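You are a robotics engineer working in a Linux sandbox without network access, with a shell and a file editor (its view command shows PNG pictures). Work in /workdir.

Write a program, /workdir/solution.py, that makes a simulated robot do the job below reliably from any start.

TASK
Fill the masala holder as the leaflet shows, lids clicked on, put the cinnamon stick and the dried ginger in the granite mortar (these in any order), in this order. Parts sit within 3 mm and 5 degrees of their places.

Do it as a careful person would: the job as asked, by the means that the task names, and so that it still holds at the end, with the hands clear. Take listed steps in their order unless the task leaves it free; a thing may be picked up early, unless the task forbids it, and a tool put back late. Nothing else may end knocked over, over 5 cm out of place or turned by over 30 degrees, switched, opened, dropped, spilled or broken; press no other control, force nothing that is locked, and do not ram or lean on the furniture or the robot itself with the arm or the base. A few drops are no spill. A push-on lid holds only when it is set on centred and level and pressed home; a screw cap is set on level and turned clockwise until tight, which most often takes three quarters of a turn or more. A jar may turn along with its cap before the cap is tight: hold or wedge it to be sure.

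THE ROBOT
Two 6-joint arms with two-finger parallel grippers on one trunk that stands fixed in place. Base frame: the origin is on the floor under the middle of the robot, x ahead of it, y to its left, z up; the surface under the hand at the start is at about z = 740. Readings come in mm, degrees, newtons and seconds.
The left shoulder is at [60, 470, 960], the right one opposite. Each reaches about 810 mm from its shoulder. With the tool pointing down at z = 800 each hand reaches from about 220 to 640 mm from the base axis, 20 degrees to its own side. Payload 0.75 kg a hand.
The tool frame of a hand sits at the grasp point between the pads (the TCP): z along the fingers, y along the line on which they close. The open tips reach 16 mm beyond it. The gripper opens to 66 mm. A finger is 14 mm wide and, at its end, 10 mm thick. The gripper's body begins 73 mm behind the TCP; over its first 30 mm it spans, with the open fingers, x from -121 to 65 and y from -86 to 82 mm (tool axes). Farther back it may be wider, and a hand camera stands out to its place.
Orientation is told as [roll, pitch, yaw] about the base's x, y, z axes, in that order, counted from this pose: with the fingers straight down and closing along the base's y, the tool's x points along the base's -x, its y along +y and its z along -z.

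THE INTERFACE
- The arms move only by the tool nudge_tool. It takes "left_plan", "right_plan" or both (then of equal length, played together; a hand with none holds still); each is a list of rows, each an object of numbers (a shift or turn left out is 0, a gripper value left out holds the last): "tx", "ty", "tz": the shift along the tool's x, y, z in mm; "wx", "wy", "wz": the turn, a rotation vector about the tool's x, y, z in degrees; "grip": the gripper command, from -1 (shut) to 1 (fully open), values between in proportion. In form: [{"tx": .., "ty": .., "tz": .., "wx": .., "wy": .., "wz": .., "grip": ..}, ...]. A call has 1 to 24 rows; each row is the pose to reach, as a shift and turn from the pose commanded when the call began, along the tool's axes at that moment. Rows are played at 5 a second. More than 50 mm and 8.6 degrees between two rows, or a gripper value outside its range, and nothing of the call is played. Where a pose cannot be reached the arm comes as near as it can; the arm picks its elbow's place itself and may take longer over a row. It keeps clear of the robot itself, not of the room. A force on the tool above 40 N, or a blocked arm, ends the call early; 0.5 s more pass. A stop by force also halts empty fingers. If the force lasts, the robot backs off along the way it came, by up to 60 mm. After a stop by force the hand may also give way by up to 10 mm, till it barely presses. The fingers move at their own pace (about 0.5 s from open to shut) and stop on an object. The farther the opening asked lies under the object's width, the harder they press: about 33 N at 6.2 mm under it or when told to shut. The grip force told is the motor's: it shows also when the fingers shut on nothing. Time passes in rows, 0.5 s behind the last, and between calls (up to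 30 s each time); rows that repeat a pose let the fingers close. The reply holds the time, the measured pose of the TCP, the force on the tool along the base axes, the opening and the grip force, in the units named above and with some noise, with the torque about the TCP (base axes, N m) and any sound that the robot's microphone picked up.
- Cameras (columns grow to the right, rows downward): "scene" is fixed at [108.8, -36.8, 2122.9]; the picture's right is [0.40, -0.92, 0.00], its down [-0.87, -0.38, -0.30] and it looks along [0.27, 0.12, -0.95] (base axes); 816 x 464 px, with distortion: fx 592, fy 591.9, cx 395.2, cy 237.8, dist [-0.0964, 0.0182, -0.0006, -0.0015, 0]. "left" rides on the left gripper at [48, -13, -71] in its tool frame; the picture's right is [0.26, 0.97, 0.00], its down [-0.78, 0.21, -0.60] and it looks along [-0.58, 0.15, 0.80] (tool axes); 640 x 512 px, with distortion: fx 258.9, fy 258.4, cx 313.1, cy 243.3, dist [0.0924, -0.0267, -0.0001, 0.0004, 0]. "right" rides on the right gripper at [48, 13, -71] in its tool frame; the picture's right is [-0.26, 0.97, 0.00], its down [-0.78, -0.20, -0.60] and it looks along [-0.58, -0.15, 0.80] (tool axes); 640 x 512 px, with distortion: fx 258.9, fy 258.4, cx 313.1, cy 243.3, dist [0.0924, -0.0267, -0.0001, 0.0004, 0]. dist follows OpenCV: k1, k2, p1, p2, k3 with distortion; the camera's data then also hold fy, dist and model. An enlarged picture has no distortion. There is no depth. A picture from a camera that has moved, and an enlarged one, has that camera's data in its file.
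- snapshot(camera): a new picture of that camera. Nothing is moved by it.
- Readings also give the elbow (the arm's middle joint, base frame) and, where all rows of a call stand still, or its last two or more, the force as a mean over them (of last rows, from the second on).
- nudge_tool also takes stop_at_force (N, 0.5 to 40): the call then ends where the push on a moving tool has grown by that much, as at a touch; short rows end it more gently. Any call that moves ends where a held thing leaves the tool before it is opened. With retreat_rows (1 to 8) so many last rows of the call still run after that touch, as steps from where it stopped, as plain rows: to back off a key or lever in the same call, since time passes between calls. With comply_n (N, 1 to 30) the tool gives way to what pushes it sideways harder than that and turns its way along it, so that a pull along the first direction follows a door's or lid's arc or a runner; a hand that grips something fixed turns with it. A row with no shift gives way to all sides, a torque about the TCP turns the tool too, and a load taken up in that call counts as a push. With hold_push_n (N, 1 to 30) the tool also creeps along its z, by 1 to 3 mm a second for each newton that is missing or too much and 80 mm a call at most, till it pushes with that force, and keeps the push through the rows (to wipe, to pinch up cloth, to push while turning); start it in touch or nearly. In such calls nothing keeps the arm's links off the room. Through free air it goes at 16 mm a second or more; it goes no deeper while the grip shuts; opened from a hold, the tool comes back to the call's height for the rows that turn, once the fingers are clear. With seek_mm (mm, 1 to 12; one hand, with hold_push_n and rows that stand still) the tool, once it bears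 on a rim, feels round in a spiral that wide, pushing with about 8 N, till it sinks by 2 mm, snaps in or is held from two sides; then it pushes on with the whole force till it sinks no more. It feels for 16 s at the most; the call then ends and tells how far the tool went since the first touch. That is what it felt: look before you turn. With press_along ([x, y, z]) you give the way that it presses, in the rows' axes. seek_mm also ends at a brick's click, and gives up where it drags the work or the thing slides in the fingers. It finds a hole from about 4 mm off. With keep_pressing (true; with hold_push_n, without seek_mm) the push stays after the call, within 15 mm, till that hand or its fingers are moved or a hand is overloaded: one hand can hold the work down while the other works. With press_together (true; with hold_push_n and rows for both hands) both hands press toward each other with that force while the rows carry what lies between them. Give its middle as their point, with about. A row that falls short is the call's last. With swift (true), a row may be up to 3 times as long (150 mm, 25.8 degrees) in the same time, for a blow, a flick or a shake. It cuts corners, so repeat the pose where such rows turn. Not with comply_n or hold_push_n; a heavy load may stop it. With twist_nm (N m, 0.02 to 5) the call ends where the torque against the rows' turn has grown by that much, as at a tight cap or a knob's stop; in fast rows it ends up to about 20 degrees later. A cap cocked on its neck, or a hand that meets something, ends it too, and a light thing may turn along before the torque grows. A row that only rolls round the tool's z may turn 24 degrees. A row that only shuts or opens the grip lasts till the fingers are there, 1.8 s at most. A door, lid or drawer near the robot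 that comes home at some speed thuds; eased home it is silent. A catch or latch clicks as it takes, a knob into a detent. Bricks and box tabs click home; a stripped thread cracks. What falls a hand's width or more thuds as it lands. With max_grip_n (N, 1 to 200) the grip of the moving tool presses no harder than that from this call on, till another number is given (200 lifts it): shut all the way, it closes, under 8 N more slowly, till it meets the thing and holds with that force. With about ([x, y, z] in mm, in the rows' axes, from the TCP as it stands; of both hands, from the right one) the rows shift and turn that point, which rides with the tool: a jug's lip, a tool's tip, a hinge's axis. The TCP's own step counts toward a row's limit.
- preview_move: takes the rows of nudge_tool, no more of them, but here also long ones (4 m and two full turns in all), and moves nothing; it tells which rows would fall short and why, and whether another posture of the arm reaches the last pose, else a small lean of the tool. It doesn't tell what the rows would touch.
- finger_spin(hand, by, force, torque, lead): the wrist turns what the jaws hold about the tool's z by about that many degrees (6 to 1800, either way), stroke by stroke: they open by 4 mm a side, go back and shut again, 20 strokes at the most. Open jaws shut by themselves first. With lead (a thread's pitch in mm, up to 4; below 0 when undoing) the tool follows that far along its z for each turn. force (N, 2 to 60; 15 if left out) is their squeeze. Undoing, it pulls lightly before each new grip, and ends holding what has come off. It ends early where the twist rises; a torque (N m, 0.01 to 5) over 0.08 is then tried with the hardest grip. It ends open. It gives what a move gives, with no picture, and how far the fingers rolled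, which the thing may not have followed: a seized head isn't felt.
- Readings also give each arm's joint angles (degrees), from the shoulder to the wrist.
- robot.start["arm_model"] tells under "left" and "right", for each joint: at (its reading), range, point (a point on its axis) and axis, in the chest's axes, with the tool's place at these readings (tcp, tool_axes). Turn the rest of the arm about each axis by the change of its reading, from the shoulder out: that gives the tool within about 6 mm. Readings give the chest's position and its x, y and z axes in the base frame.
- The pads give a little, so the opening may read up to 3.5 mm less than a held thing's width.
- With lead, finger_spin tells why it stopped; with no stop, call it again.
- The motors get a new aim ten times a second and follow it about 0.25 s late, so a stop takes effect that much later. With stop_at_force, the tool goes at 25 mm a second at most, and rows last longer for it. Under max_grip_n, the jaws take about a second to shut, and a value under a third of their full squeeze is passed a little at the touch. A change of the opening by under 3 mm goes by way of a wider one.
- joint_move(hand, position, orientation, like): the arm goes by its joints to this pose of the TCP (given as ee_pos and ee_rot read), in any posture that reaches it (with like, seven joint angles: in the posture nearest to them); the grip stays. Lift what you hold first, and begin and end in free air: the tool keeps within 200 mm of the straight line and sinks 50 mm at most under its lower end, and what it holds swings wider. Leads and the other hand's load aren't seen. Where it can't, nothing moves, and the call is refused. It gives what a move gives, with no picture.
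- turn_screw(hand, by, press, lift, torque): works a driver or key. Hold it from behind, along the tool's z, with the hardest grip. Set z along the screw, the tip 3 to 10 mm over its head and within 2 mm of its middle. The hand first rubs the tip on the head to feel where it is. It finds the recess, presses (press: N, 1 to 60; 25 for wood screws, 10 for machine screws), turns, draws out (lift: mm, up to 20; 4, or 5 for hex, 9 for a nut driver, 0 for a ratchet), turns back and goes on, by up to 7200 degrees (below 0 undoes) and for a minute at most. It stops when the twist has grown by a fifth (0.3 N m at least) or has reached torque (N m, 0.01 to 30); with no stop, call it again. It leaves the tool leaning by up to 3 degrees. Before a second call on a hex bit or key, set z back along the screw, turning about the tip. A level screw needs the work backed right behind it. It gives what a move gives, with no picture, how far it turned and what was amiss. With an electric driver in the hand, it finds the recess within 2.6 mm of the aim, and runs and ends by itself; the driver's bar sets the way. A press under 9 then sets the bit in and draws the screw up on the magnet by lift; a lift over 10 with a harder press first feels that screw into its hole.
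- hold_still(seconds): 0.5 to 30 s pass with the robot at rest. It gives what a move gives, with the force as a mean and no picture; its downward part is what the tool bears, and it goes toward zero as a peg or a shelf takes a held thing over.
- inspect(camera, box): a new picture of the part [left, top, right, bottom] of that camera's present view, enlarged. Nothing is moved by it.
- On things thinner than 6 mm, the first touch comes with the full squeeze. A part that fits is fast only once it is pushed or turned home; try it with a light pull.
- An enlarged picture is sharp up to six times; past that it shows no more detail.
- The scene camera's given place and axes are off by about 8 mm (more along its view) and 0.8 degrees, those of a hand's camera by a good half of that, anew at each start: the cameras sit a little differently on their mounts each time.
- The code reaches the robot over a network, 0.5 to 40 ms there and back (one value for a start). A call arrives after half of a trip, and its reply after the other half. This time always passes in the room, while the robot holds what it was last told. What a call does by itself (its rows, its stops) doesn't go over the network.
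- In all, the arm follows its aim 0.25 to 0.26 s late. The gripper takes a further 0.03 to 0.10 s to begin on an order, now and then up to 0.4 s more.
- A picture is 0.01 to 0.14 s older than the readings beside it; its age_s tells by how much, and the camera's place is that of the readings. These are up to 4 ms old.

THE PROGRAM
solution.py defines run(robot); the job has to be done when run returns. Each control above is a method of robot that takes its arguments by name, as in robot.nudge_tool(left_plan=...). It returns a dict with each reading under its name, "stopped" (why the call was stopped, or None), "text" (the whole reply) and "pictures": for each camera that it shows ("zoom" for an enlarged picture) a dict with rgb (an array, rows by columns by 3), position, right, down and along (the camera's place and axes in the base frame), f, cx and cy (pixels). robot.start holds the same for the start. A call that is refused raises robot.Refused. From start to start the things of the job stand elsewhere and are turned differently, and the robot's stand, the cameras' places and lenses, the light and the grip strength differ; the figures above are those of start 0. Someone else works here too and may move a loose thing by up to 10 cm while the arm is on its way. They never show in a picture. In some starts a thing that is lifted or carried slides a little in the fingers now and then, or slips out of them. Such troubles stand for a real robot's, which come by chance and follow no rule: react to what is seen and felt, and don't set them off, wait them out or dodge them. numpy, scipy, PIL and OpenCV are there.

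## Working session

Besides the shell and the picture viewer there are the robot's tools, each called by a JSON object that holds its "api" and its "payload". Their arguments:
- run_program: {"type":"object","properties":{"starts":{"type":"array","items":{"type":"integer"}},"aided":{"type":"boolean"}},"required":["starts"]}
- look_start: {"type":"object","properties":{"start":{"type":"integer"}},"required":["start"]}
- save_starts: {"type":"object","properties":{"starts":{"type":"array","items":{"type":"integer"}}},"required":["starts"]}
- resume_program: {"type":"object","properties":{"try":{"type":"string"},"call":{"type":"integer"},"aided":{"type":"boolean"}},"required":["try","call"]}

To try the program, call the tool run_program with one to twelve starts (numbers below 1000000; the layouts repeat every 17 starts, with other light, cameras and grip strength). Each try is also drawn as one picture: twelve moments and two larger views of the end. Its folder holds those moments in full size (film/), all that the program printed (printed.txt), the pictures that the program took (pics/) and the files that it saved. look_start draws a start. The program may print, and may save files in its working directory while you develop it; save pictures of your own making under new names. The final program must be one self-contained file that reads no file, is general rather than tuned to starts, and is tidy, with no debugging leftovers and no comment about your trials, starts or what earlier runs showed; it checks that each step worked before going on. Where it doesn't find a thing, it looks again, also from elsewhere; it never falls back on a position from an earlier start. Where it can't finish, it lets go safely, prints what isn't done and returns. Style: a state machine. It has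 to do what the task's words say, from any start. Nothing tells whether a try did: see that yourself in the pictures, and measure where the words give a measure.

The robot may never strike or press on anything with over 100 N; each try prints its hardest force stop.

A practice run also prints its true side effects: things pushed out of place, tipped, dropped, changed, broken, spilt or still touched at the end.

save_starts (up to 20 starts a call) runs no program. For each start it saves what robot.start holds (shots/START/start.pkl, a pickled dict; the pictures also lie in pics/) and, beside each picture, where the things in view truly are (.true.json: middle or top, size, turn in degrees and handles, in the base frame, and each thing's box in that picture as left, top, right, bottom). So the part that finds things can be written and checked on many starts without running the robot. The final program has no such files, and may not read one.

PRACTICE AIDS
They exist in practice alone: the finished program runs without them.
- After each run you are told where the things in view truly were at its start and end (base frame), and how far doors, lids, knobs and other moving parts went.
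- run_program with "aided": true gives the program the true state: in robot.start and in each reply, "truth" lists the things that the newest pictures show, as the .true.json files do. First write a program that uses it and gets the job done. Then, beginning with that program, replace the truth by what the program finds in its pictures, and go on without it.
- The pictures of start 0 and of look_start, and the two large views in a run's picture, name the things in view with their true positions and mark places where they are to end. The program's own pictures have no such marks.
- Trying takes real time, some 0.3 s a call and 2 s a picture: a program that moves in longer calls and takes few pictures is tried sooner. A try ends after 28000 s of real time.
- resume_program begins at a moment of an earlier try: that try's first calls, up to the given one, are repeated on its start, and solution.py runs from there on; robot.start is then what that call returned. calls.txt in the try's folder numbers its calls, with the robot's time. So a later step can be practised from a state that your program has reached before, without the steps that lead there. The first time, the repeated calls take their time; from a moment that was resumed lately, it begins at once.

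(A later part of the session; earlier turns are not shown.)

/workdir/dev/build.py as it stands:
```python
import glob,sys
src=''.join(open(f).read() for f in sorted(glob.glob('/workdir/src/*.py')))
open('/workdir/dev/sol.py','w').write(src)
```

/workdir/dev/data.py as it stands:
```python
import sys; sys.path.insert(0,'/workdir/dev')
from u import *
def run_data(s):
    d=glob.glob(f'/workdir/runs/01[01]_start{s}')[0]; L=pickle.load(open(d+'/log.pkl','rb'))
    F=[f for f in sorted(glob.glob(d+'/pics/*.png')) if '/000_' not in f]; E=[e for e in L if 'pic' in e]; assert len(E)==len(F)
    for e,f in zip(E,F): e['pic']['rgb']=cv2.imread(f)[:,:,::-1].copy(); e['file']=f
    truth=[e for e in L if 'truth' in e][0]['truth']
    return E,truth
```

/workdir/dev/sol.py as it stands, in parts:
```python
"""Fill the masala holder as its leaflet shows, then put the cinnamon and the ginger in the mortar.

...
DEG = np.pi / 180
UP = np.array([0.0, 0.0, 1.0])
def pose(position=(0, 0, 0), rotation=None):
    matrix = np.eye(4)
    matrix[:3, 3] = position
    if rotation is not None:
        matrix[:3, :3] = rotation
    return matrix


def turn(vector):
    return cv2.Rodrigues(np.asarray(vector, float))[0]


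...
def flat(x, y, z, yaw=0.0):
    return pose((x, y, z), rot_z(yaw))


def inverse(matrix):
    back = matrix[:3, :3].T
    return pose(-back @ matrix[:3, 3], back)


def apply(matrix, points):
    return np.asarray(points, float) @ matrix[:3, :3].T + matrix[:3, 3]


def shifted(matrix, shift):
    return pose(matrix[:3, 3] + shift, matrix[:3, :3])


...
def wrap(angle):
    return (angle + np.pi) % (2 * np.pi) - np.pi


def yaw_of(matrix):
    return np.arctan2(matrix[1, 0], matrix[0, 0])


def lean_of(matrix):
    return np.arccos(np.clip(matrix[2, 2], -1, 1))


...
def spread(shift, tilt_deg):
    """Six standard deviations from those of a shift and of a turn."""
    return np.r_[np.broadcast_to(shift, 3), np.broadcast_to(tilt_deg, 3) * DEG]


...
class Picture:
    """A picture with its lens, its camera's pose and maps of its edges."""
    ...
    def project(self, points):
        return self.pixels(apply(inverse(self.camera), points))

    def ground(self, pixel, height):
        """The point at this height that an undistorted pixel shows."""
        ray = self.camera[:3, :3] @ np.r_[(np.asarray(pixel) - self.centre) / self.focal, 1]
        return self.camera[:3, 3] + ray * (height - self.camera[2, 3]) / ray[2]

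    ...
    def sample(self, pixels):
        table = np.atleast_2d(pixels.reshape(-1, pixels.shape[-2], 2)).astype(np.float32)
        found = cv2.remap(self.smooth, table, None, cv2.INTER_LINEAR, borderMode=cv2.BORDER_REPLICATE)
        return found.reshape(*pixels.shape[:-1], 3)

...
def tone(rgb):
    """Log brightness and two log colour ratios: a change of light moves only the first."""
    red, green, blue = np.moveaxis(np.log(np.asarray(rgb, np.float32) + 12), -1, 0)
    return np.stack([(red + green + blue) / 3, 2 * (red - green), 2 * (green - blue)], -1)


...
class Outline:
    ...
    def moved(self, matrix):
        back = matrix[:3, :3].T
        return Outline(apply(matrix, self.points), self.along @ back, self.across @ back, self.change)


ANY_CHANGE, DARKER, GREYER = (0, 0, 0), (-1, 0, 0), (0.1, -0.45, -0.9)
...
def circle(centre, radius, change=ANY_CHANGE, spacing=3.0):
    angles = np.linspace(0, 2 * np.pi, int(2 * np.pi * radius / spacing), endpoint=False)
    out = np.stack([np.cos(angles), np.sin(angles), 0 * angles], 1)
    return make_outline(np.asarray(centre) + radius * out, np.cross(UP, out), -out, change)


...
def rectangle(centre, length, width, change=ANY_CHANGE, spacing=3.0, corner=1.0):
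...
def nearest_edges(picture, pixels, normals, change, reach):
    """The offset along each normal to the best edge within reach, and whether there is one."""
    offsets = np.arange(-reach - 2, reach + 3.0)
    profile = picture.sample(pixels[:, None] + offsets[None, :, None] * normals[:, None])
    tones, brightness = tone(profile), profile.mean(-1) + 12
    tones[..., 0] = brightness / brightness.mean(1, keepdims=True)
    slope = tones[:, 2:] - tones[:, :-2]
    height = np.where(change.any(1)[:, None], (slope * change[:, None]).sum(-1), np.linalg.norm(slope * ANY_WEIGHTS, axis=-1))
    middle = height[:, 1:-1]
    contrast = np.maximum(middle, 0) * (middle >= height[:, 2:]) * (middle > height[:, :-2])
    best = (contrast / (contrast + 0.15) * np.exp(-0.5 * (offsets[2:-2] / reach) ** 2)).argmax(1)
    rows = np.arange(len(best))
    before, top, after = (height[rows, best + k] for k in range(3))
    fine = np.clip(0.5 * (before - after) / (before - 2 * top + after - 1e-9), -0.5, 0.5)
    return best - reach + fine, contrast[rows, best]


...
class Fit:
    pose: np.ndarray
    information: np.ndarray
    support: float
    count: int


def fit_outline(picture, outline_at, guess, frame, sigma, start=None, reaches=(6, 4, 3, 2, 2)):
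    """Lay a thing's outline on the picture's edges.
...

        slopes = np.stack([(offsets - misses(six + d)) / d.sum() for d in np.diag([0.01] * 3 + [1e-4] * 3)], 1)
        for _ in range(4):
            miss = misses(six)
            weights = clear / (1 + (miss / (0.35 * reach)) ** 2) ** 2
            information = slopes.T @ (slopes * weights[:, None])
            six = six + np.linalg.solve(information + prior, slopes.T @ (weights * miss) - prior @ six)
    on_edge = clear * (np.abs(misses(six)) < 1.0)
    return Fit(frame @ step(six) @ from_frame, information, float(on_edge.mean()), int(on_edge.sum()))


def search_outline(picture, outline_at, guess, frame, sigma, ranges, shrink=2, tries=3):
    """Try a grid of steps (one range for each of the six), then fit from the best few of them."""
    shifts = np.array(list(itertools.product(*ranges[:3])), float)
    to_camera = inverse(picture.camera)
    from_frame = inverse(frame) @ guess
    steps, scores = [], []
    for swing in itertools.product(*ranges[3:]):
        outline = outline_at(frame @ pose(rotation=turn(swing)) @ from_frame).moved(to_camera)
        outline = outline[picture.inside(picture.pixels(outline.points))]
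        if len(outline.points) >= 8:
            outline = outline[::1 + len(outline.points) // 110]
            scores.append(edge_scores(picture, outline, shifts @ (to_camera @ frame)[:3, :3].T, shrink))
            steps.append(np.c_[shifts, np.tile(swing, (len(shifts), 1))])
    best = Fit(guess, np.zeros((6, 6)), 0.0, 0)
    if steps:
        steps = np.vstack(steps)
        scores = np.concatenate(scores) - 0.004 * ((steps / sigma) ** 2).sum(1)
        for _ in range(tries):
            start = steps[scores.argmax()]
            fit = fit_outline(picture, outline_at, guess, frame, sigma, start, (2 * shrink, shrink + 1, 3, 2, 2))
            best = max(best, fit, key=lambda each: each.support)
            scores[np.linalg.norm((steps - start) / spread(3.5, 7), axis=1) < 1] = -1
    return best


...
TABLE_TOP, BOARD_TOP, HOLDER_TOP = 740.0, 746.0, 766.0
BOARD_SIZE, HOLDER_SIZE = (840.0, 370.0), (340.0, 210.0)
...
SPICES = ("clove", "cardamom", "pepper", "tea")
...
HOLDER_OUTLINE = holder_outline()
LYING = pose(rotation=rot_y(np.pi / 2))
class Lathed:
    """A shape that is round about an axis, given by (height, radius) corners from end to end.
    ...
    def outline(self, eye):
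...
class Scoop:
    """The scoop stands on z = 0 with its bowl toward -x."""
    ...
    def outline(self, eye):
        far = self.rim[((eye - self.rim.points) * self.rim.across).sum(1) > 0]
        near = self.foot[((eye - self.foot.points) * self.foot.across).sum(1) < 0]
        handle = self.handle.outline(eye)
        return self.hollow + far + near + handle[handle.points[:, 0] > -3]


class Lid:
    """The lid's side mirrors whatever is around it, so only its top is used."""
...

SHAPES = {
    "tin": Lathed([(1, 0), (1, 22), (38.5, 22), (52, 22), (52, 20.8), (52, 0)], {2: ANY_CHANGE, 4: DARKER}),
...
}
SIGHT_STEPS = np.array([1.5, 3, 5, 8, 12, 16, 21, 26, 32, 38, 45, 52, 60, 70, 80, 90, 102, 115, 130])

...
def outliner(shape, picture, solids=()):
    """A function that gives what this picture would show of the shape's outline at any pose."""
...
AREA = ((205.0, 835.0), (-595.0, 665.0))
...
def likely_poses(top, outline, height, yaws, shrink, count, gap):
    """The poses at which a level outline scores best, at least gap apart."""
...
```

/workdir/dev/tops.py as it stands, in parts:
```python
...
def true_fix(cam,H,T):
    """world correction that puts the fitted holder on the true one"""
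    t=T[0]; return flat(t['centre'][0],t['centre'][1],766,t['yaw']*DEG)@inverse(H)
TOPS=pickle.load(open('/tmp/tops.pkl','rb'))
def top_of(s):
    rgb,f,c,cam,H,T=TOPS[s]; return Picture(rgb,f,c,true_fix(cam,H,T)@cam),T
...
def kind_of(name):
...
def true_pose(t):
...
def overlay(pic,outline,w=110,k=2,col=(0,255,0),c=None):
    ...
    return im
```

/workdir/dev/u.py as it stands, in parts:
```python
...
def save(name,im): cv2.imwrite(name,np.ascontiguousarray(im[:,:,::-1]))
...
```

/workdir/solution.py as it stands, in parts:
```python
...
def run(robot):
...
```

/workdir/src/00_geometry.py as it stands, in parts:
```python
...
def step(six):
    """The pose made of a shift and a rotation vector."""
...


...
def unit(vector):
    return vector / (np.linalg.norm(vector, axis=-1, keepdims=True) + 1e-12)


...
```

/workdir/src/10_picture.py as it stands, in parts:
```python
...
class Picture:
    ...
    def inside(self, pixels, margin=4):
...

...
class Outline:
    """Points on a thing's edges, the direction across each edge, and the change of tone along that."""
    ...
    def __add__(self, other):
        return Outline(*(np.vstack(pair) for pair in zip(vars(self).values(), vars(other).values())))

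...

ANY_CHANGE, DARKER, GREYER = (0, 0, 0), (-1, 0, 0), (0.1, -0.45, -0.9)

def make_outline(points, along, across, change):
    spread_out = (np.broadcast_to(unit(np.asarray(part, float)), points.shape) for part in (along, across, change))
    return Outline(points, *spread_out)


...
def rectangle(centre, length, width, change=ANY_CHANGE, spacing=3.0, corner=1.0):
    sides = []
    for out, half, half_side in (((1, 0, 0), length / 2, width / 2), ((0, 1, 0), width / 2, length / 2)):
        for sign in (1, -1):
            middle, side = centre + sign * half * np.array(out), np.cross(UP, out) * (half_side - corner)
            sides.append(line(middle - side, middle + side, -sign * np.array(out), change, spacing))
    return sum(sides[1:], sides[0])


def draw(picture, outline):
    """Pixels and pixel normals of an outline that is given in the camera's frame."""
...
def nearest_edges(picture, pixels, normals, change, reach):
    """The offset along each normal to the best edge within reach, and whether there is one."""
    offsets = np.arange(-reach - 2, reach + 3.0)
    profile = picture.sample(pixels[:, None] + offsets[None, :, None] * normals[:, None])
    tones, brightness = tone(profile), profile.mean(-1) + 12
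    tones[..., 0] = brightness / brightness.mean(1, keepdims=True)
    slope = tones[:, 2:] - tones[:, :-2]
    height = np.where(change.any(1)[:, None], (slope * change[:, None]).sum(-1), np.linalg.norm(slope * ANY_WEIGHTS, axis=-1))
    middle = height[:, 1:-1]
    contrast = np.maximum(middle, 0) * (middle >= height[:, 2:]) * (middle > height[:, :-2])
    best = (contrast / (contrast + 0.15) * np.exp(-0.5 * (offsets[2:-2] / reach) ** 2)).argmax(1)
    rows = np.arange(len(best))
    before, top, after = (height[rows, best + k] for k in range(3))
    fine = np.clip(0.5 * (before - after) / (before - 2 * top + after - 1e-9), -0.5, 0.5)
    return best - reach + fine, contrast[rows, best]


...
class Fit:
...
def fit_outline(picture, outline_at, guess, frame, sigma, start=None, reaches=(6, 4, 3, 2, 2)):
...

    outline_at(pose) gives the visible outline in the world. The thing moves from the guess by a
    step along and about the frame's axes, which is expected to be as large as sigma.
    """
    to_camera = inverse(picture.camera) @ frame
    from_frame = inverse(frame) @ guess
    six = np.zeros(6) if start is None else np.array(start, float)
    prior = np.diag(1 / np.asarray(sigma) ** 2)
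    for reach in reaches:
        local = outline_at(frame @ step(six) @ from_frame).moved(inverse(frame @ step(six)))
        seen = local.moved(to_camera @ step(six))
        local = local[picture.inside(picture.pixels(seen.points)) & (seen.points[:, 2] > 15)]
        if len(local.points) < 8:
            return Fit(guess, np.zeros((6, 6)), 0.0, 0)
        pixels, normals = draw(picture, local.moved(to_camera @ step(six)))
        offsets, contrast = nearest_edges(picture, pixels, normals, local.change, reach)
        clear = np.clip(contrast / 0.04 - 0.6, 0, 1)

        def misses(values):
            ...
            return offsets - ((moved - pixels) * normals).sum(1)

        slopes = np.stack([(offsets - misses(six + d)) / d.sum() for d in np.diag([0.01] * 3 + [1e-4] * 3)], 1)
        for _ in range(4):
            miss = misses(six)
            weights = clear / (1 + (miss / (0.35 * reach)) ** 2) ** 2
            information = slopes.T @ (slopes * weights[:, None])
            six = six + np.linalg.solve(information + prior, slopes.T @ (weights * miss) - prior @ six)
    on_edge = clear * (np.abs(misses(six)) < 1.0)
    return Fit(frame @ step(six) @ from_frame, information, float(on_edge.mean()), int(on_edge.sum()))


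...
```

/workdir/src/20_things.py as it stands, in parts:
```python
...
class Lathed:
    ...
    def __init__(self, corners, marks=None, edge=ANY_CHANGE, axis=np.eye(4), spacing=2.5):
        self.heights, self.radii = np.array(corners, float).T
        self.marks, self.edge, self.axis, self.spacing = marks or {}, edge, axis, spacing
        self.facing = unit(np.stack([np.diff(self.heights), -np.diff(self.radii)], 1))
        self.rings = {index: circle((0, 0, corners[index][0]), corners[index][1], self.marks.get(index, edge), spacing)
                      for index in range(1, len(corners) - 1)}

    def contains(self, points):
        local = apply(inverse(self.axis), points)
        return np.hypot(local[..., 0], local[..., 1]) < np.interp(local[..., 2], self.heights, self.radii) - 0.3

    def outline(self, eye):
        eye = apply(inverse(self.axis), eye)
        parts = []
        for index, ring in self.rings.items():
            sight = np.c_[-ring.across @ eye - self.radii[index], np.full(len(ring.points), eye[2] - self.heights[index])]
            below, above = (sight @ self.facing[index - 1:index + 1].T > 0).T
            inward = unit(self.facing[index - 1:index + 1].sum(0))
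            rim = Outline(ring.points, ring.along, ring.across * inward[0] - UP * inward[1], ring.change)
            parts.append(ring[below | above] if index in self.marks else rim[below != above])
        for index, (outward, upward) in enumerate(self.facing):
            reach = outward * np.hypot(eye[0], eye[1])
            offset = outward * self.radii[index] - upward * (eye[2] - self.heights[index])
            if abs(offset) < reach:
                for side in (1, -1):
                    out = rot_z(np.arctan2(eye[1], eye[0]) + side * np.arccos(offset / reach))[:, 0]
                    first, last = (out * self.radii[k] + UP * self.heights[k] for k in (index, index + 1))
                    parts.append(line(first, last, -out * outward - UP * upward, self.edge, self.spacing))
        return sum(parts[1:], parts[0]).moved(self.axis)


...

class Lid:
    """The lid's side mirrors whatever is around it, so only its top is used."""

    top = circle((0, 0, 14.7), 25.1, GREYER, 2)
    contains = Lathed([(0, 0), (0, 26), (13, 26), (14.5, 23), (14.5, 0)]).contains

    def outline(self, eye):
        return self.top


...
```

```bash
cd /workdir
python - <<'E'
p='src/20_things.py'; s=open(p).read()
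a=s.index('SHAPES = {'); b=s.index('SIGHT_STEPS')
s=s[:a]+'''def patch(centre, length, width):
    return np.stack(np.meshgrid(np.arange(-length / 2, length / 2 + 0.1), np.arange(-width / 2, width / 2 + 0.1), 0),
                    -1).reshape(-1, 3) + centre


@dataclass
class Kind:
    """What all things of one kind share. Their frame lies in the middle of the underside."""
    shape: object
    size: tuple
    pivot: float
    face: np.ndarray
    least_support: float
    mass: float = 0.03

    @property
    def round(self):
        return self.size[0] == self.size[1]

    def footprint(self, inset=0.0):
        length, width = self.size[0] - 2 * inset, self.size[1] - 2 * inset
        if self.round:
            return circle((0, 0, 0), length / 2).points
        return np.array([(-1, -1, 0), (1, -1, 0), (1, 1, 0), (-1, 1, 0)]) * (length / 2, width / 2, 0)


def lying(corners, radius, edge=ANY_CHANGE):
    return Lathed(corners, edge=edge, axis=shifted(LYING, UP * radius), spacing=2)


KINDS = {
    "tin": Kind(Lathed([(1, 0), (1, 22), (38.5, 22), (52, 22), (52, 20.8), (52, 0)], {2: ANY_CHANGE, 4: DARKER}),
                (44, 44, 52), 52, patch((0, 0, 48), 22, 22), 0.4, 0.06),
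    "lid": Kind(Lid(), (52, 52, 15), 14.7, patch((0, 0, 15), 26, 26), 0.6),
    "mortar": Kind(Lathed([(0, 0), (0, 33.5), (14, 33.5), (25, 43), (33, 45.5), (54, 44.3), (54, 35), (54, 0)],
                          {6: DARKER}, GREYER, spacing=3), (91, 91, 54), 54, circle((0, 0, 54), 40).points, 0.35, 0.5),
    "pestle": Kind(lying([(-48, 0), (-47, 8), (-44, 14.5), (-15, 14.5), (32, 12), (39, 14.3), (45, 14.3), (47.3, 7),
                          (48, 0)], 14.5, GREYER), (96, 29, 29), 14.5, patch((0, 0, 27), 80, 14), 0.4, 0.15),
    "scoop": Kind(Scoop(), (90, 26, 18), 14, patch((20, 0, 17), 40, 8), 0.5),
    "cinnamon": Kind(lying([(-21, 0), (-21, 7.3), (21, 7.3), (21, 0)], 7.4), (42, 15, 15), 7.4, patch((0, 0, 14), 28, 8), 0.5),
    "ginger": Kind(lying([(-21.5, 0), (-17, 5), (-10, 8), (9, 8.7), (15, 6.5), (20, 2.5), (20.5, 0)], 8.5),
                   (44, 18, 17), 8.5, patch((0, 0, 15), 26, 8), 0.45),
}

# Each thing's face: its three tones less those of the teak and its unevenness, with how much they vary.
LOOKS = {
    "clove": ((-0.46, -0.03, -0.40, 0.22), (0.15, 0.08, 0.10, 0.06)),
    "cardamom": ((-0.09, -0.56, 0.22, 0.24), (0.15, 0.08, 0.10, 0.06)),
    "pepper": ((-1.00, -0.39, -0.51, 0.16), (0.15, 0.08, 0.10, 0.06)),
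    "tea": ((-0.69, -0.19, -0.33, 0.05), (0.15, 0.08, 0.10, 0.06)),
    "lid": ((0.31, -0.55, -0.50, 0.01), (0.25, 0.12, 0.12, 0.03)),
    "mortar": ((0.36, -0.58, -0.52, 0.10), (0.15, 0.08, 0.08, 0.04)),
    "pestle": ((0.15, -0.57, -0.50, 0.20), (0.15, 0.08, 0.08, 0.04)),
    "scoop": ((0.36, -0.25, 0.01, 0.06), (0.15, 0.20, 0.13, 0.05)),
    "cinnamon": ((-0.10, 0.17, 0.05, 0.05), (0.15, 0.07, 0.10, 0.04)),
    "ginger": ((0.36, -0.36, 0.04, 0.05), (0.15, 0.15, 0.11, 0.04)),
}


@dataclass(eq=False)
class Thing:
    name: str
    pose: np.ndarray

    @property
    def kind_name(self):
        return "tin" if self.name in SPICES else self.name

    @property
    def kind(self):
        return KINDS[self.kind_name]

    def pivot(self):
        return self.pose @ pose(UP * self.kind.pivot)


'''+s[b:]
open(p,'w').write(s)
p='src/10_picture.py'; s=open(p).read()
s=s.replace("""    contrast = np.maximum(middle, 0) * (middle >= height[:, 2:]) * (middle > height[:, :-2])
""","""    contrast = np.maximum(middle, 0) * (middle >= height[:, 2:]) * (middle > height[:, :-2])
    contrast *= np.minimum(1, brightness[:, 2:-2] / 110)
""")
s=s.replace("    support: float\n    count: int\n","    support: float\n    count: int\n    strength: float = 0.0\n")
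s=s.replace("""float(on_edge.mean()), int(on_edge.sum()))""","""float(on_edge.mean()), int(on_edge.sum()),
               float((on_edge * contrast / (contrast + 0.15)).mean()))""").replace("key=lambda each: each.support","key=lambda each: each.strength")
open(p,'w').write(s)
E
cat >> src/30_survey.py <<'E'

BOARD_OUTLINE = rectangle(np.zeros(3), *BOARD_SIZE, (0.4, -0.9, -0.2), 12)
WANTED = {"mortar": 1, "tin": 4, "lid": 4, "pestle": 1, "scoop": 1, "cinnamon": 1, "ginger": 1}
CELL = 2.0


def levelled(where, height):
    return flat(where[0, 3], where[1, 3], height, yaw_of(where))


def within(where, size, points, inset=0.0):
    return (np.abs(apply(inverse(where), points)[..., :2]) < np.array(size) / 2 - inset).all(-1)


class World:
    """What the scene camera knows: the board, the holder, the loose things and what else is in the way."""

    def __init__(self):
        self.correction = self.holder = self.board = self.clutter = self.top = self.teak = None
        self.things = []

    def named(self, name):
        return [thing for thing in self.things if thing.name == name]

    def update(self, top, placed):
        """Take in a new top view. Things that are known to be in their places are not looked for."""
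        self.top = top
        if self.correction is not None:
            top.camera = self.correction @ top.camera
        if not self.find_holder():
            return False
        self.teak = np.median(self.tones(apply(self.holder, patch((0, 12, 0), 320, 4))), 0)
        if self.board is None:
            self.find_board()
        former, self.things = self.things, []
        for kind_name, wanted in WANTED.items():
            fixed = [thing for thing in placed if thing.kind_name == kind_name]
            self.find_things(kind_name, wanted - len(fixed), former, placed)
        if self.clutter is None:
            self.find_clutter()
        return True

    def tones(self, points):
        return tone(self.top.sample(self.top.project(points)))

    def find_holder(self):
        top, first = self.top, self.correction is None
        sigma = spread((10, 10, 25), (0.8, 0.8, 3)) if first else spread((10, 10, 0.01), (0.001, 0.001, 3))
        for guess in itertools.chain([] if first else [self.holder],
                                     likely_poses(top, HOLDER_OUTLINE[::4], HOLDER_TOP, np.arange(0, 360, 2) * DEG, 4, 4, 30)):
            fit = fit_outline(top, HOLDER_OUTLINE.moved, guess, guess, sigma, reaches=(8, 6, 4, 3, 2, 2))
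            if fit.support > 0.45:
                break
        else:
            return False
        if first:
            eye, normal = top.camera[:3, 3], fit.pose[:3, 2]
            upright = pose(eye) @ pose(rotation=turn(np.cross(normal, UP))) @ pose(-eye)
            self.correction = shifted(upright, UP * (HOLDER_TOP - (upright @ fit.pose)[2, 3]))
            top.camera, fit.pose = self.correction @ top.camera, self.correction @ fit.pose
        self.holder = levelled(fit.pose, HOLDER_TOP)
        return True

    def find_board(self):
        guesses = likely_poses(self.top, BOARD_OUTLINE, BOARD_TOP, np.arange(-115, -65, 0.6) * DEG, 4, 6, 5)
        fits = [fit_outline(self.top, BOARD_OUTLINE.moved, guess, guess, spread((10, 10, 0.01), (0.001, 0.001, 1)),
                            reaches=(14, 8, 4, 3)) for guess in guesses]
        self.board = max(fits, key=lambda fit: fit.strength).pose

    def surface(self, points):
        """The height of what lies under these points: table, board or holder."""
        heights = np.where(within(self.board, BOARD_SIZE, points), BOARD_TOP, TABLE_TOP)
        return np.where(within(self.holder, HOLDER_SIZE, points), HOLDER_TOP, heights)

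    def rest(self, kind, where):
        """Move a thing along the camera's line of sight until it rests on what is under it."""
        for _ in range(2):
            if lean_of(where) < 4 * DEG:
                rise = self.surface(where[:3, 3]) - where[2, 3]
            else:
                underside = apply(where, kind.footprint(2))
                rise = (self.surface(underside) - underside[:, 2]).max()
            sight = self.top.camera[:3, 3] - where[:3, 3]
            where = shifted(where, sight * rise / sight[2])
        return where

    def leanings(self, where):
        """The ways in which a round thing may lean where it stands, as turns about the world's axes."""
        local = apply(inverse(self.board), where[:3, 3])
        turns = [np.zeros(3)]
        for axis in (0, 1):
            if -8 < abs(local[axis]) - BOARD_SIZE[axis] / 2 < 38:
                turns.append(np.cross(UP, self.board[:3, axis]) * np.sign(local[axis]) * 11 * DEG)
        return turns

    def examine(self, kind_name, guess):
        """Fit a thing of this kind near the guess; gives it with a measure of how sure that is (0 if not at all)."""
        kind = KINDS[kind_name]
        outline_at = outliner(kind.shape, self.top)
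        guess = self.rest(kind, guess)
        frame = pose(apply(guess, UP * kind.pivot))
        if kind.round:
            turns = self.leanings(guess)
            sigma = spread((3, 3, 0.01), (5, 5, 0.001) if len(turns) > 1 else 0.001)
        else:
            turns, sigma = [np.zeros(3), np.pi * UP], spread((3, 3, 0.01), (0.001, 0.001, 6))
        fit = max((fit_outline(self.top, outline_at, frame @ pose(rotation=turn(swing)) @ inverse(frame) @ guess, frame,
                               sigma, reaches=(5, 3, 2, 2)) for swing in turns), key=lambda each: each.strength)
        where = self.rest(kind, fit.pose)
        face = self.tones(apply(where, kind.face))
        look = np.r_[np.median(face, 0) - self.teak, face[:, 0].std()]
        unlike, name = min((np.linalg.norm((look - LOOKS[name][0]) / LOOKS[name][1]), name)
                           for name in (SPICES if kind_name == "tin" else [kind_name]))
        plausible = fit.support > kind.least_support and unlike < 5
        return Thing(name, where), plausible * fit.support / (1 + (unlike / 4) ** 2)

    def taken(self, thing, others):
        """Whether a thing's middle lies, in the picture, on one of the other things or on an empty well."""
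        pixel = self.top.project(thing.pivot()[:3, 3])
        for other in others:
            local = apply(inverse(other.pose), self.top.ground(pixel, other.pivot()[2, 3]))[:2] / other.kind.size[:2]
            if (np.hypot(*local) if other.kind.round else np.abs(local).max()) < 0.5:
                return True
        return False

    def find_things(self, kind_name, wanted, former, placed):
        kind = KINDS[kind_name]

        def choose(sightings):
            chosen = []
            for thing, sure in sorted(sightings, key=lambda each: -each[1]):
                twin = kind_name == "tin" and thing.name in [other.name for other in chosen + placed]
                if sure and len(chosen) < wanted and not twin and not self.taken(thing, self.things + chosen + placed):
                    chosen.append(thing)
            return chosen

        sightings = [self.examine(kind_name, levelled(thing.pose, thing.pose[2, 3]) if not kind.round else
                                  pose(thing.pivot()[:3, 3] - UP * kind.pivot))
                     for thing in former if thing.kind_name == kind_name]
        if len(choose([each for each in sightings if each[1] > 0.4])) < wanted:
            template = kind.shape.outline(UP * 1e5).moved(pose(-UP * kind.pivot))
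            template = template[::1 + len(template.points) // 60]
            yaws = [0] if kind.round else np.arange(0, 360, 7.5) * DEG
            guesses = likely_poses(self.top, template, BOARD_TOP + kind.pivot, yaws, 2, 18, 14)
            sightings += [self.examine(kind_name, shifted(guess, -UP * kind.pivot)) for guess in guesses]
        self.things += choose(sightings)

    def grid(self):
        (x0, x1), (y0, y1) = AREA
        return np.stack(np.broadcast_arrays(np.arange(x0, x1, CELL)[:, None], np.arange(y0, y1, CELL), TABLE_TOP), -1)

    def find_clutter(self):
        """Whatever stands behind the board, such as the leaflet, is taken to rise steeply from its foot."""
        grid = self.grid()
        tones = self.tones(grid) - self.teak
        behind = apply(inverse(self.board), grid)[..., 1] > BOARD_SIZE[1] / 2 + 20
        odd = behind & ((tones[..., 1] < -0.35) | (np.abs(tones[..., 2]) > 0.45))
        for thing in self.things:
            odd &= np.linalg.norm(grid - self.top.ground(self.top.project(thing.pivot()[:3, 3]), TABLE_TOP), axis=-1) > 30
        odd = ndimage.binary_opening(np.pad(odd, 20, "edge"), iterations=2)
        odd = ndimage.binary_fill_holes(ndimage.binary_closing(np.pad(odd, 20, "edge"), iterations=12))[20:-20, 20:-20]
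        depth = ndimage.distance_transform_edt(odd)[20:-20, 20:-20] * CELL
        self.clutter = np.where(depth > 0, TABLE_TOP + np.minimum(15 + 3 * depth, 270), 0)

E
cat > /tmp/v.py <<'E'
from tops import *
import time
ims=[]
for s in range(17):
    rgb,f,c,cam,H,T=TOPS[s]; w=World(); t0=time.time(); w.update(Picture(rgb,f,c,cam),[]); t1=time.time()
    fix=true_fix(cam,w.holder,T); o=[]
    for t in T[1:-1]:
        k=kind_of(t['name']); c=[x for x in w.things if x.kind_name==k and (k!='tin' or x.name in t['name'])]
        if not c: o.append(t['name']+' MISSING'); continue
        cen=lambda x:apply(fix@x.pose,UP*x.kind.size[2]/2); x=min(c,key=lambda x:np.linalg.norm(cen(x)-t['centre'])); d=cen(x)-t['centre']
        dy=0 if x.kind.round else wrap(yaw_of(fix@x.pose)-t['yaw']*DEG)/DEG; dt=lean_of(x.pose)/DEG-t['tilt'] if x.kind.round else 0
        if k in('cinnamon',): dy=wrap(dy*2*DEG)/2/DEG
        if np.linalg.norm(d[:2])>4 or abs(d[2])>2 or abs(dy)>4 or abs(dt)>4: o.append('%s %s yaw%.0f tilt%.0f/%d'%(x.name,d.round(),dy,dt,t['tilt']))
    b=fix@w.board; w2=list(w.things); w.update(Picture(rgb,f,c0:=TOPS[s][2],cam),[])
    print(s,'%.1f %.1f'%(t1-t0,time.time()-t1),len(w.things),(b[:2,3]-T[-1]['centre'][:2]).round(),o)
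    ims.append(np.repeat(np.clip(w.clutter[::-1,::-1]-700,0,255).astype(np.uint8)[:110,:,None],3,2))
save('/tmp/m.png',grid(ims,3))
E
./py /tmp/v.py
```

```text
0 10.6 2.3 11 [149. -99.] ['granite mortar MISSING', 'lid [-114.  -63.    5.] yaw0 tilt7/0']
1 6.8 3.2 12 [159. 153.] ['granite mortar MISSING']
2 5.5 1.9 12 [ 53. 216.] ['granite mortar MISSING']
3 5.2 2.7 12 [ 176. -253.] ['granite mortar MISSING']
4 7.9 3.6 12 [163.  99.] ['granite mortar MISSING', 'pestle [-158.  201.   20.] yaw-2 tilt0/9', 'lid [-3.  0.  2.] yaw0 tilt5/0']
5 5.7 1.7 12 [154. 129.] ['clove [ 0.  4. -4.] yaw0 tilt-9/12', 'granite mortar MISSING']
6 5.5 2.8 13 [140.  95.] []
7 5.3 3.3 13 [152.  66.] []
8 5.9 4.3 11 [127.  22.] ['granite mortar MISSING', 'granite pestle MISSING']
9 6.5 1.8 12 [136.  98.] ['granite mortar MISSING']
10 4.7 1.8 12 [-34. 185.] ['granite mortar MISSING', 'pestle [-2. -8.  0.] yaw-0 tilt0/9']
11 5.5 2.3 12 [-159.   83.] ['granite mortar MISSING']
12 6.4 3.5 12 [132.   8.] ['tea [3. 3. 0.] yaw0 tilt0/0', 'granite mortar MISSING']
13 5.0 2.3 13 [ 158. -126.] ['lid [-2.  0.  2.] yaw0 tilt4/0']
14 5.1 5.5 10 [151. 154.] ['granite mortar MISSING', 'granite pestle MISSING']
15 5.9 3.4 12 [132. 150.] ['pepper [1. 0. 0.] yaw0 tilt-7/17', 'granite mortar MISSING']
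16 5.4 3.0 12 [149. -65.] ['granite mortar MISSING']
```

```bash
cd /workdir; sed -i 's/for t in T\[1:-1\]:/for t in T[1:]:/' /tmp/v.py; cp /tmp/v.py dev/t_survey.py; cat > /tmp/v.py <<'E'
from tops import *
ims=[]
for s in (0,8,14,10):
    top,T=top_of(s)
    for t in T:
        k=kind_of(t['name'])
        if k in('mortar','pestle'):
            G=true_pose(t); G[2,3]=746; oa=outliner(KINDS[k].shape,top); f=fit_outline(top,oa,G,G,spread((3,3,.01),(.001,.001,3)),reaches=(5,3,2,2))
            im=overlay(top,oa(f.pose),80,2); cv2.putText(im,'%d %.2f'%(s,f.support),(5,20),0,.7,(255,0,0),2); ims.append(im)
            c=np.round(top.project(oa(f.pose).points).mean(0)).astype(int); tn=tone(top.smooth[c[1]-80:c[1]+80,c[0]-80:c[0]+80])@np.array(GREYER)
            ims.append(cv2.resize(np.repeat(np.clip(tn*250+100,0,255).astype(np.uint8)[...,None],3,2),None,fx=2,fy=2))
save('/tmp/m.png',grid(ims,4))
E
./py /tmp/v.py
```

```text
(no output)
```

View /tmp/m.png

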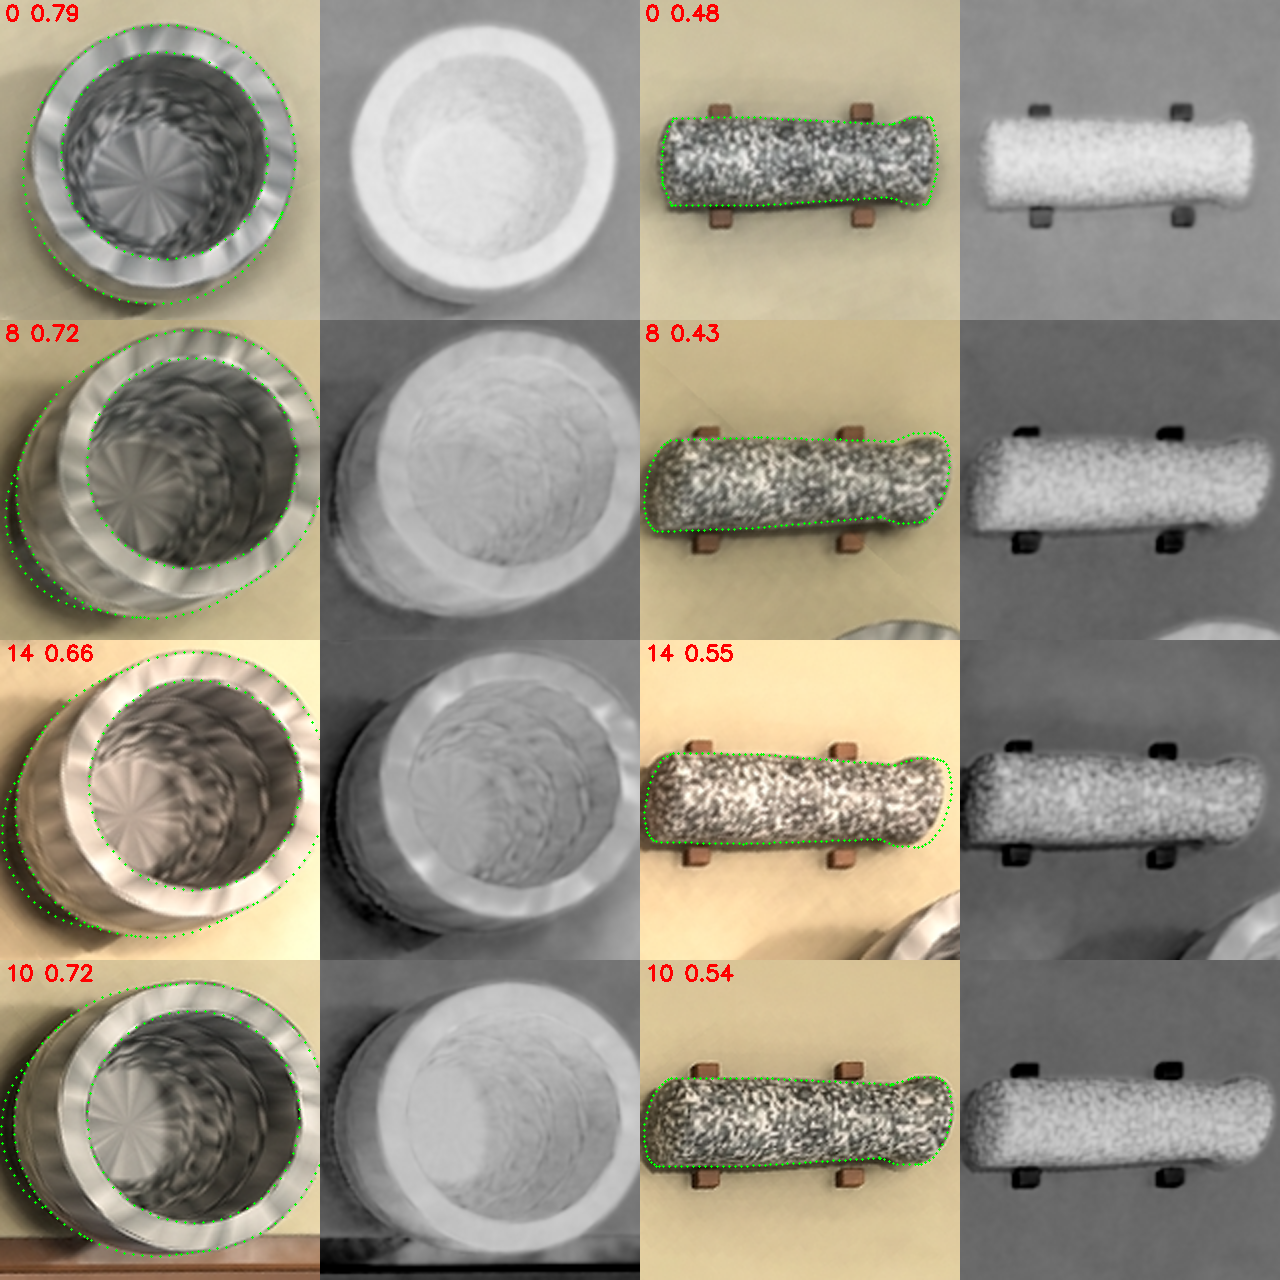

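```bash
cd /workdir; python - <<'E'
p='src/20_things.py'; s=open(p).read()
a=s.index('class Lid:'); b=s.index('def patch(')
s=s[:a]+'''class Topped:
    """A shape whose sides take on the colour of what is around it, so that only its top is used."""

    def __init__(self, top, corners):
        self.top, self.contains = top, Lathed(corners).contains

    def outline(self, eye):
        return self.top


'''+s[b:]
s=s.replace('''Kind(Lid(), (52, 52, 15), 14.7, patch((0, 0, 15), 26, 26), 0.6),''','''Kind(Topped(circle((0, 0, 14.7), 25.1, np.add(GREYER, (0.12, 0, 0)), 2), [(0, 0), (0, 26), (13, 26), (14.5, 0)]),
                (52, 52, 15), 14.7, patch((0, 0, 15), 26, 26), 0.6),''')
a=s.index('    "mortar": Kind(Lathed'); b=s.index('    "pestle": Kind(')
s=s[:a]+'''    "mortar": Kind(Topped(circle((0, 0, 54), 44.3, GREYER) + circle((0, 0, 54), 35, DARKER),
                          [(0, 0), (0, 34), (14, 34), (25, 42), (33, 45.5), (52, 44), (53, 0)]),
                   (91, 91, 54), 54, circle((0, 0, 54), 40).points, 0.45, 0.5),
'''+s[b:]
s=s.replace("(96, 29, 29), 14.5, patch((0, 0, 27), 80, 14), 0.4, 0.15)","(96, 29, 29), 14.5, patch((0, 0, 27), 80, 14), 0.35, 0.15)")
s=s.replace('''        self.rings = {index''','''        self.to_axis = inverse(axis)
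        self.rings = {index''').replace("apply(inverse(self.axis), ","apply(self.to_axis, ")
s=s.replace("return sum(parts[1:], parts[0]).moved(self.axis)","return joined(parts).moved(self.axis)").replace("sum(parts[1:], parts[0])","joined(parts)")
open(p,'w').write(s)
p='src/10_picture.py'; s=open(p).read()
s=s.replace("(0.1, -0.45, -0.9)","(0, -0.45, -0.9)")
s=s.replace("        return Outline(*(np.vstack(pair) for pair in zip(vars(self).values(), vars(other).values())))","        return joined([self, other])")
s=s.replace("ANY_CHANGE, DARKER, GREYER =",'''def joined(outlines):
    return Outline(*(np.concatenate(parts) for parts in zip(*(vars(outline).values() for outline in outlines))))


ANY_CHANGE, DARKER, GREYER =''').replace("sum(sides[1:], sides[0])","joined(sides)")
s=s.replace('''    spread_out = (np.broadcast_to(unit(np.asarray(part, float)), points.shape) for part in (along, across, change))
    return Outline(points, *spread_out)''','''    return Outline(points, *(unit(np.asarray(part, float)) + 0 * points for part in (along, across, change)))''')
s=s.replace('''    profile = picture.sample(pixels[:, None] + offsets[None, :, None] * normals[:, None])
''','''    path = pixels[:, None] + offsets[None, :, None] * normals[:, None]
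    aside = 1.4 * normals[:, None, ::-1] * [-1, 1]
    profile = picture.sample(np.stack([path - aside, path, path + aside])).mean(0)
''')
a=s.index('    for reach in reaches:\n'); b=s.index('    on_edge = clear')
s=s[:a]+'''    for index, reach in enumerate(reaches):
        if index % 3 == 0:
            local = outline_at(frame @ step(six) @ from_frame).moved(inverse(frame @ step(six)))
        seen = local.moved(to_camera @ step(six))
        visible = picture.inside(picture.pixels(seen.points)) & (seen.points[:, 2] > 15)
        if visible.sum() < 8:
            return Fit(guess, np.zeros((6, 6)), 0.0, 0)
        seen, drawn_at = seen[visible], six
        pixels, normals = draw(picture, seen)
        offsets, contrast = nearest_edges(picture, pixels, normals, seen.change, reach)
        clear = np.clip(contrast / 0.04 - 0.5, 0, 1)
        nudged = picture.pixels(seen.points + 0.01 * to_camera[:3, :3].T[:, None])
        by_shift = ((nudged - pixels) * normals).sum(-1).T / 0.01
        slopes = np.c_[by_shift, np.cross(local.points[visible] @ turn(six[3:]).T, by_shift)]
        for _ in range(4):
            miss = offsets - slopes @ (six - drawn_at)
            weights = clear / (1 + (miss / (0.4 * reach)) ** 2) ** 2
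            information = slopes.T @ (slopes * weights[:, None])
            six = six + np.linalg.solve(information + prior, slopes.T @ (weights * miss) - prior @ six)
'''+s[b:]
s=s.replace("np.abs(misses(six)) < 1.0","np.abs(miss) < 1.2")
open(p,'w').write(s)
p='src/00_geometry.py'; s=open(p).read()
s=s.replace("(np.linalg.norm(vector, axis=-1, keepdims=True) + 1e-12)","np.sqrt((vector * vector).sum(-1, keepdims=True) + 1e-24)")
open(p,'w').write(s)
E
./py dev/t_survey.py; cat > /tmp/p.py <<'E'
from tops import *
import cProfile,pstats
rgb,f,c,cam,H,T=TOPS[0]; w=World()
cProfile.run('w.update(Picture(rgb,f,c,cam),[])','/tmp/prof'); pstats.Stats('/tmp/prof').sort_stats('cumtime').print_stats(14)
E
./py /tmp/p.py | tail -18 | cut -c1-130
```

```text
0 5.0 0.5 13 [149. -99.] ['ginger [-0.  1.  0.] yaw-174 tilt0/0']
1 3.0 1.0 13 [159. 153.] ['ginger [-1. -1.  0.] yaw179 tilt0/0']
2 3.2 0.8 13 [ 53. 216.] ['ginger [-0. -1.  0.] yaw-175 tilt0/0']
3 3.0 1.1 13 [ 176. -253.] []
4 3.2 1.7 13 [163.  99.] ['pestle [-158.  201.   20.] yaw-2 tilt0/9', 'lid [-2.  0.  2.] yaw0 tilt5/0', 'ginger [ 1. -2.  0.] yaw180 tilt0/0']
5 4.2 1.9 13 [154. 129.] ['clove [-1.  2.  2.] yaw0 tilt-8/12', 'ginger [ 0. -1.  0.] yaw-174 tilt0/0']
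6 3.6 2.1 13 [140.  95.] []
7 3.8 1.3 13 [151.  66.] ['ginger [ 0. -0.  0.] yaw178 tilt0/0']
8 3.2 2.2 12 [127.  22.] ['granite pestle MISSING']
9 3.2 1.6 13 [136.  98.] []
10 3.2 1.1 13 [-34. 185.] ['pestle [-2. -7.  0.] yaw0 tilt0/9', 'ginger [-1. -1.  0.] yaw-175 tilt0/0']
11 3.3 1.5 13 [-159.   83.] ['ginger [-1. -1.  0.] yaw179 tilt0/0']
12 3.3 1.0 13 [132.   8.] ['tea [3. 3. 0.] yaw0 tilt0/0', 'ginger [0. 1. 0.] yaw178 tilt0/0']
13 3.3 0.9 13 [ 158. -126.] ['lid [-2.  0.  2.] yaw0 tilt4/0']
14 3.5 2.0 12 [151. 154.] ['pestle [ 84. 343.   0.] yaw-176 tilt0/9', 'dried ginger MISSING']
15 3.3 0.7 13 [132. 150.] ['pepper [1. 0. 0.] yaw0 tilt-7/17', 'ginger [0. 0. 0.] yaw-174 tilt0/0']
16 4.1 1.2 13 [150. -65.] []

   ncalls  tottime  percall  cumtime  percall filename:lineno(function)
        1    0.000    0.000    4.609    4.609 {built-in method builtins.exec}
        1    0.000    0.000    4.609    4.609 <string>:1(<module>)
        1    0.000    0.000    4.584    4.584 /workdir/dev/sol.py:658(update)
        7    0.002    0.000    3.302    0.472 /workdir/dev/sol.py:759(find_things)
      142    0.006    0.000    2.167    0.015 /workdir/dev/sol.py:625(likely_poses)
      126    0.005    0.000    2.144    0.017 /workdir/dev/sol.py:729(examine)
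        9    1.784    0.198    2.122    0.236 /workdir/dev/sol.py:606(scan)
      211    0.184    0.001    2.067    0.010 /workdir/dev/sol.py:277(fit_outline)
 2609/161    0.002    0.000    2.003    0.012 {built-in method builtins.max}
      330    0.004    0.000    2.002    0.006 /workdir/dev/sol.py:740(<genexpr>)
        1    0.000    0.000    0.652    0.652 /workdir/dev/sol.py:679(find_holder)
      408    0.005    0.000    0.598    0.001 /workdir/dev/sol.py:532(outline_at)
      846    0.185    0.000    0.535    0.001 /workdir/dev/sol.py:248(nearest_edges)
        1    0.000    0.000    0.456    0.456 /workdir/dev/sol.py:697(find_board)
```

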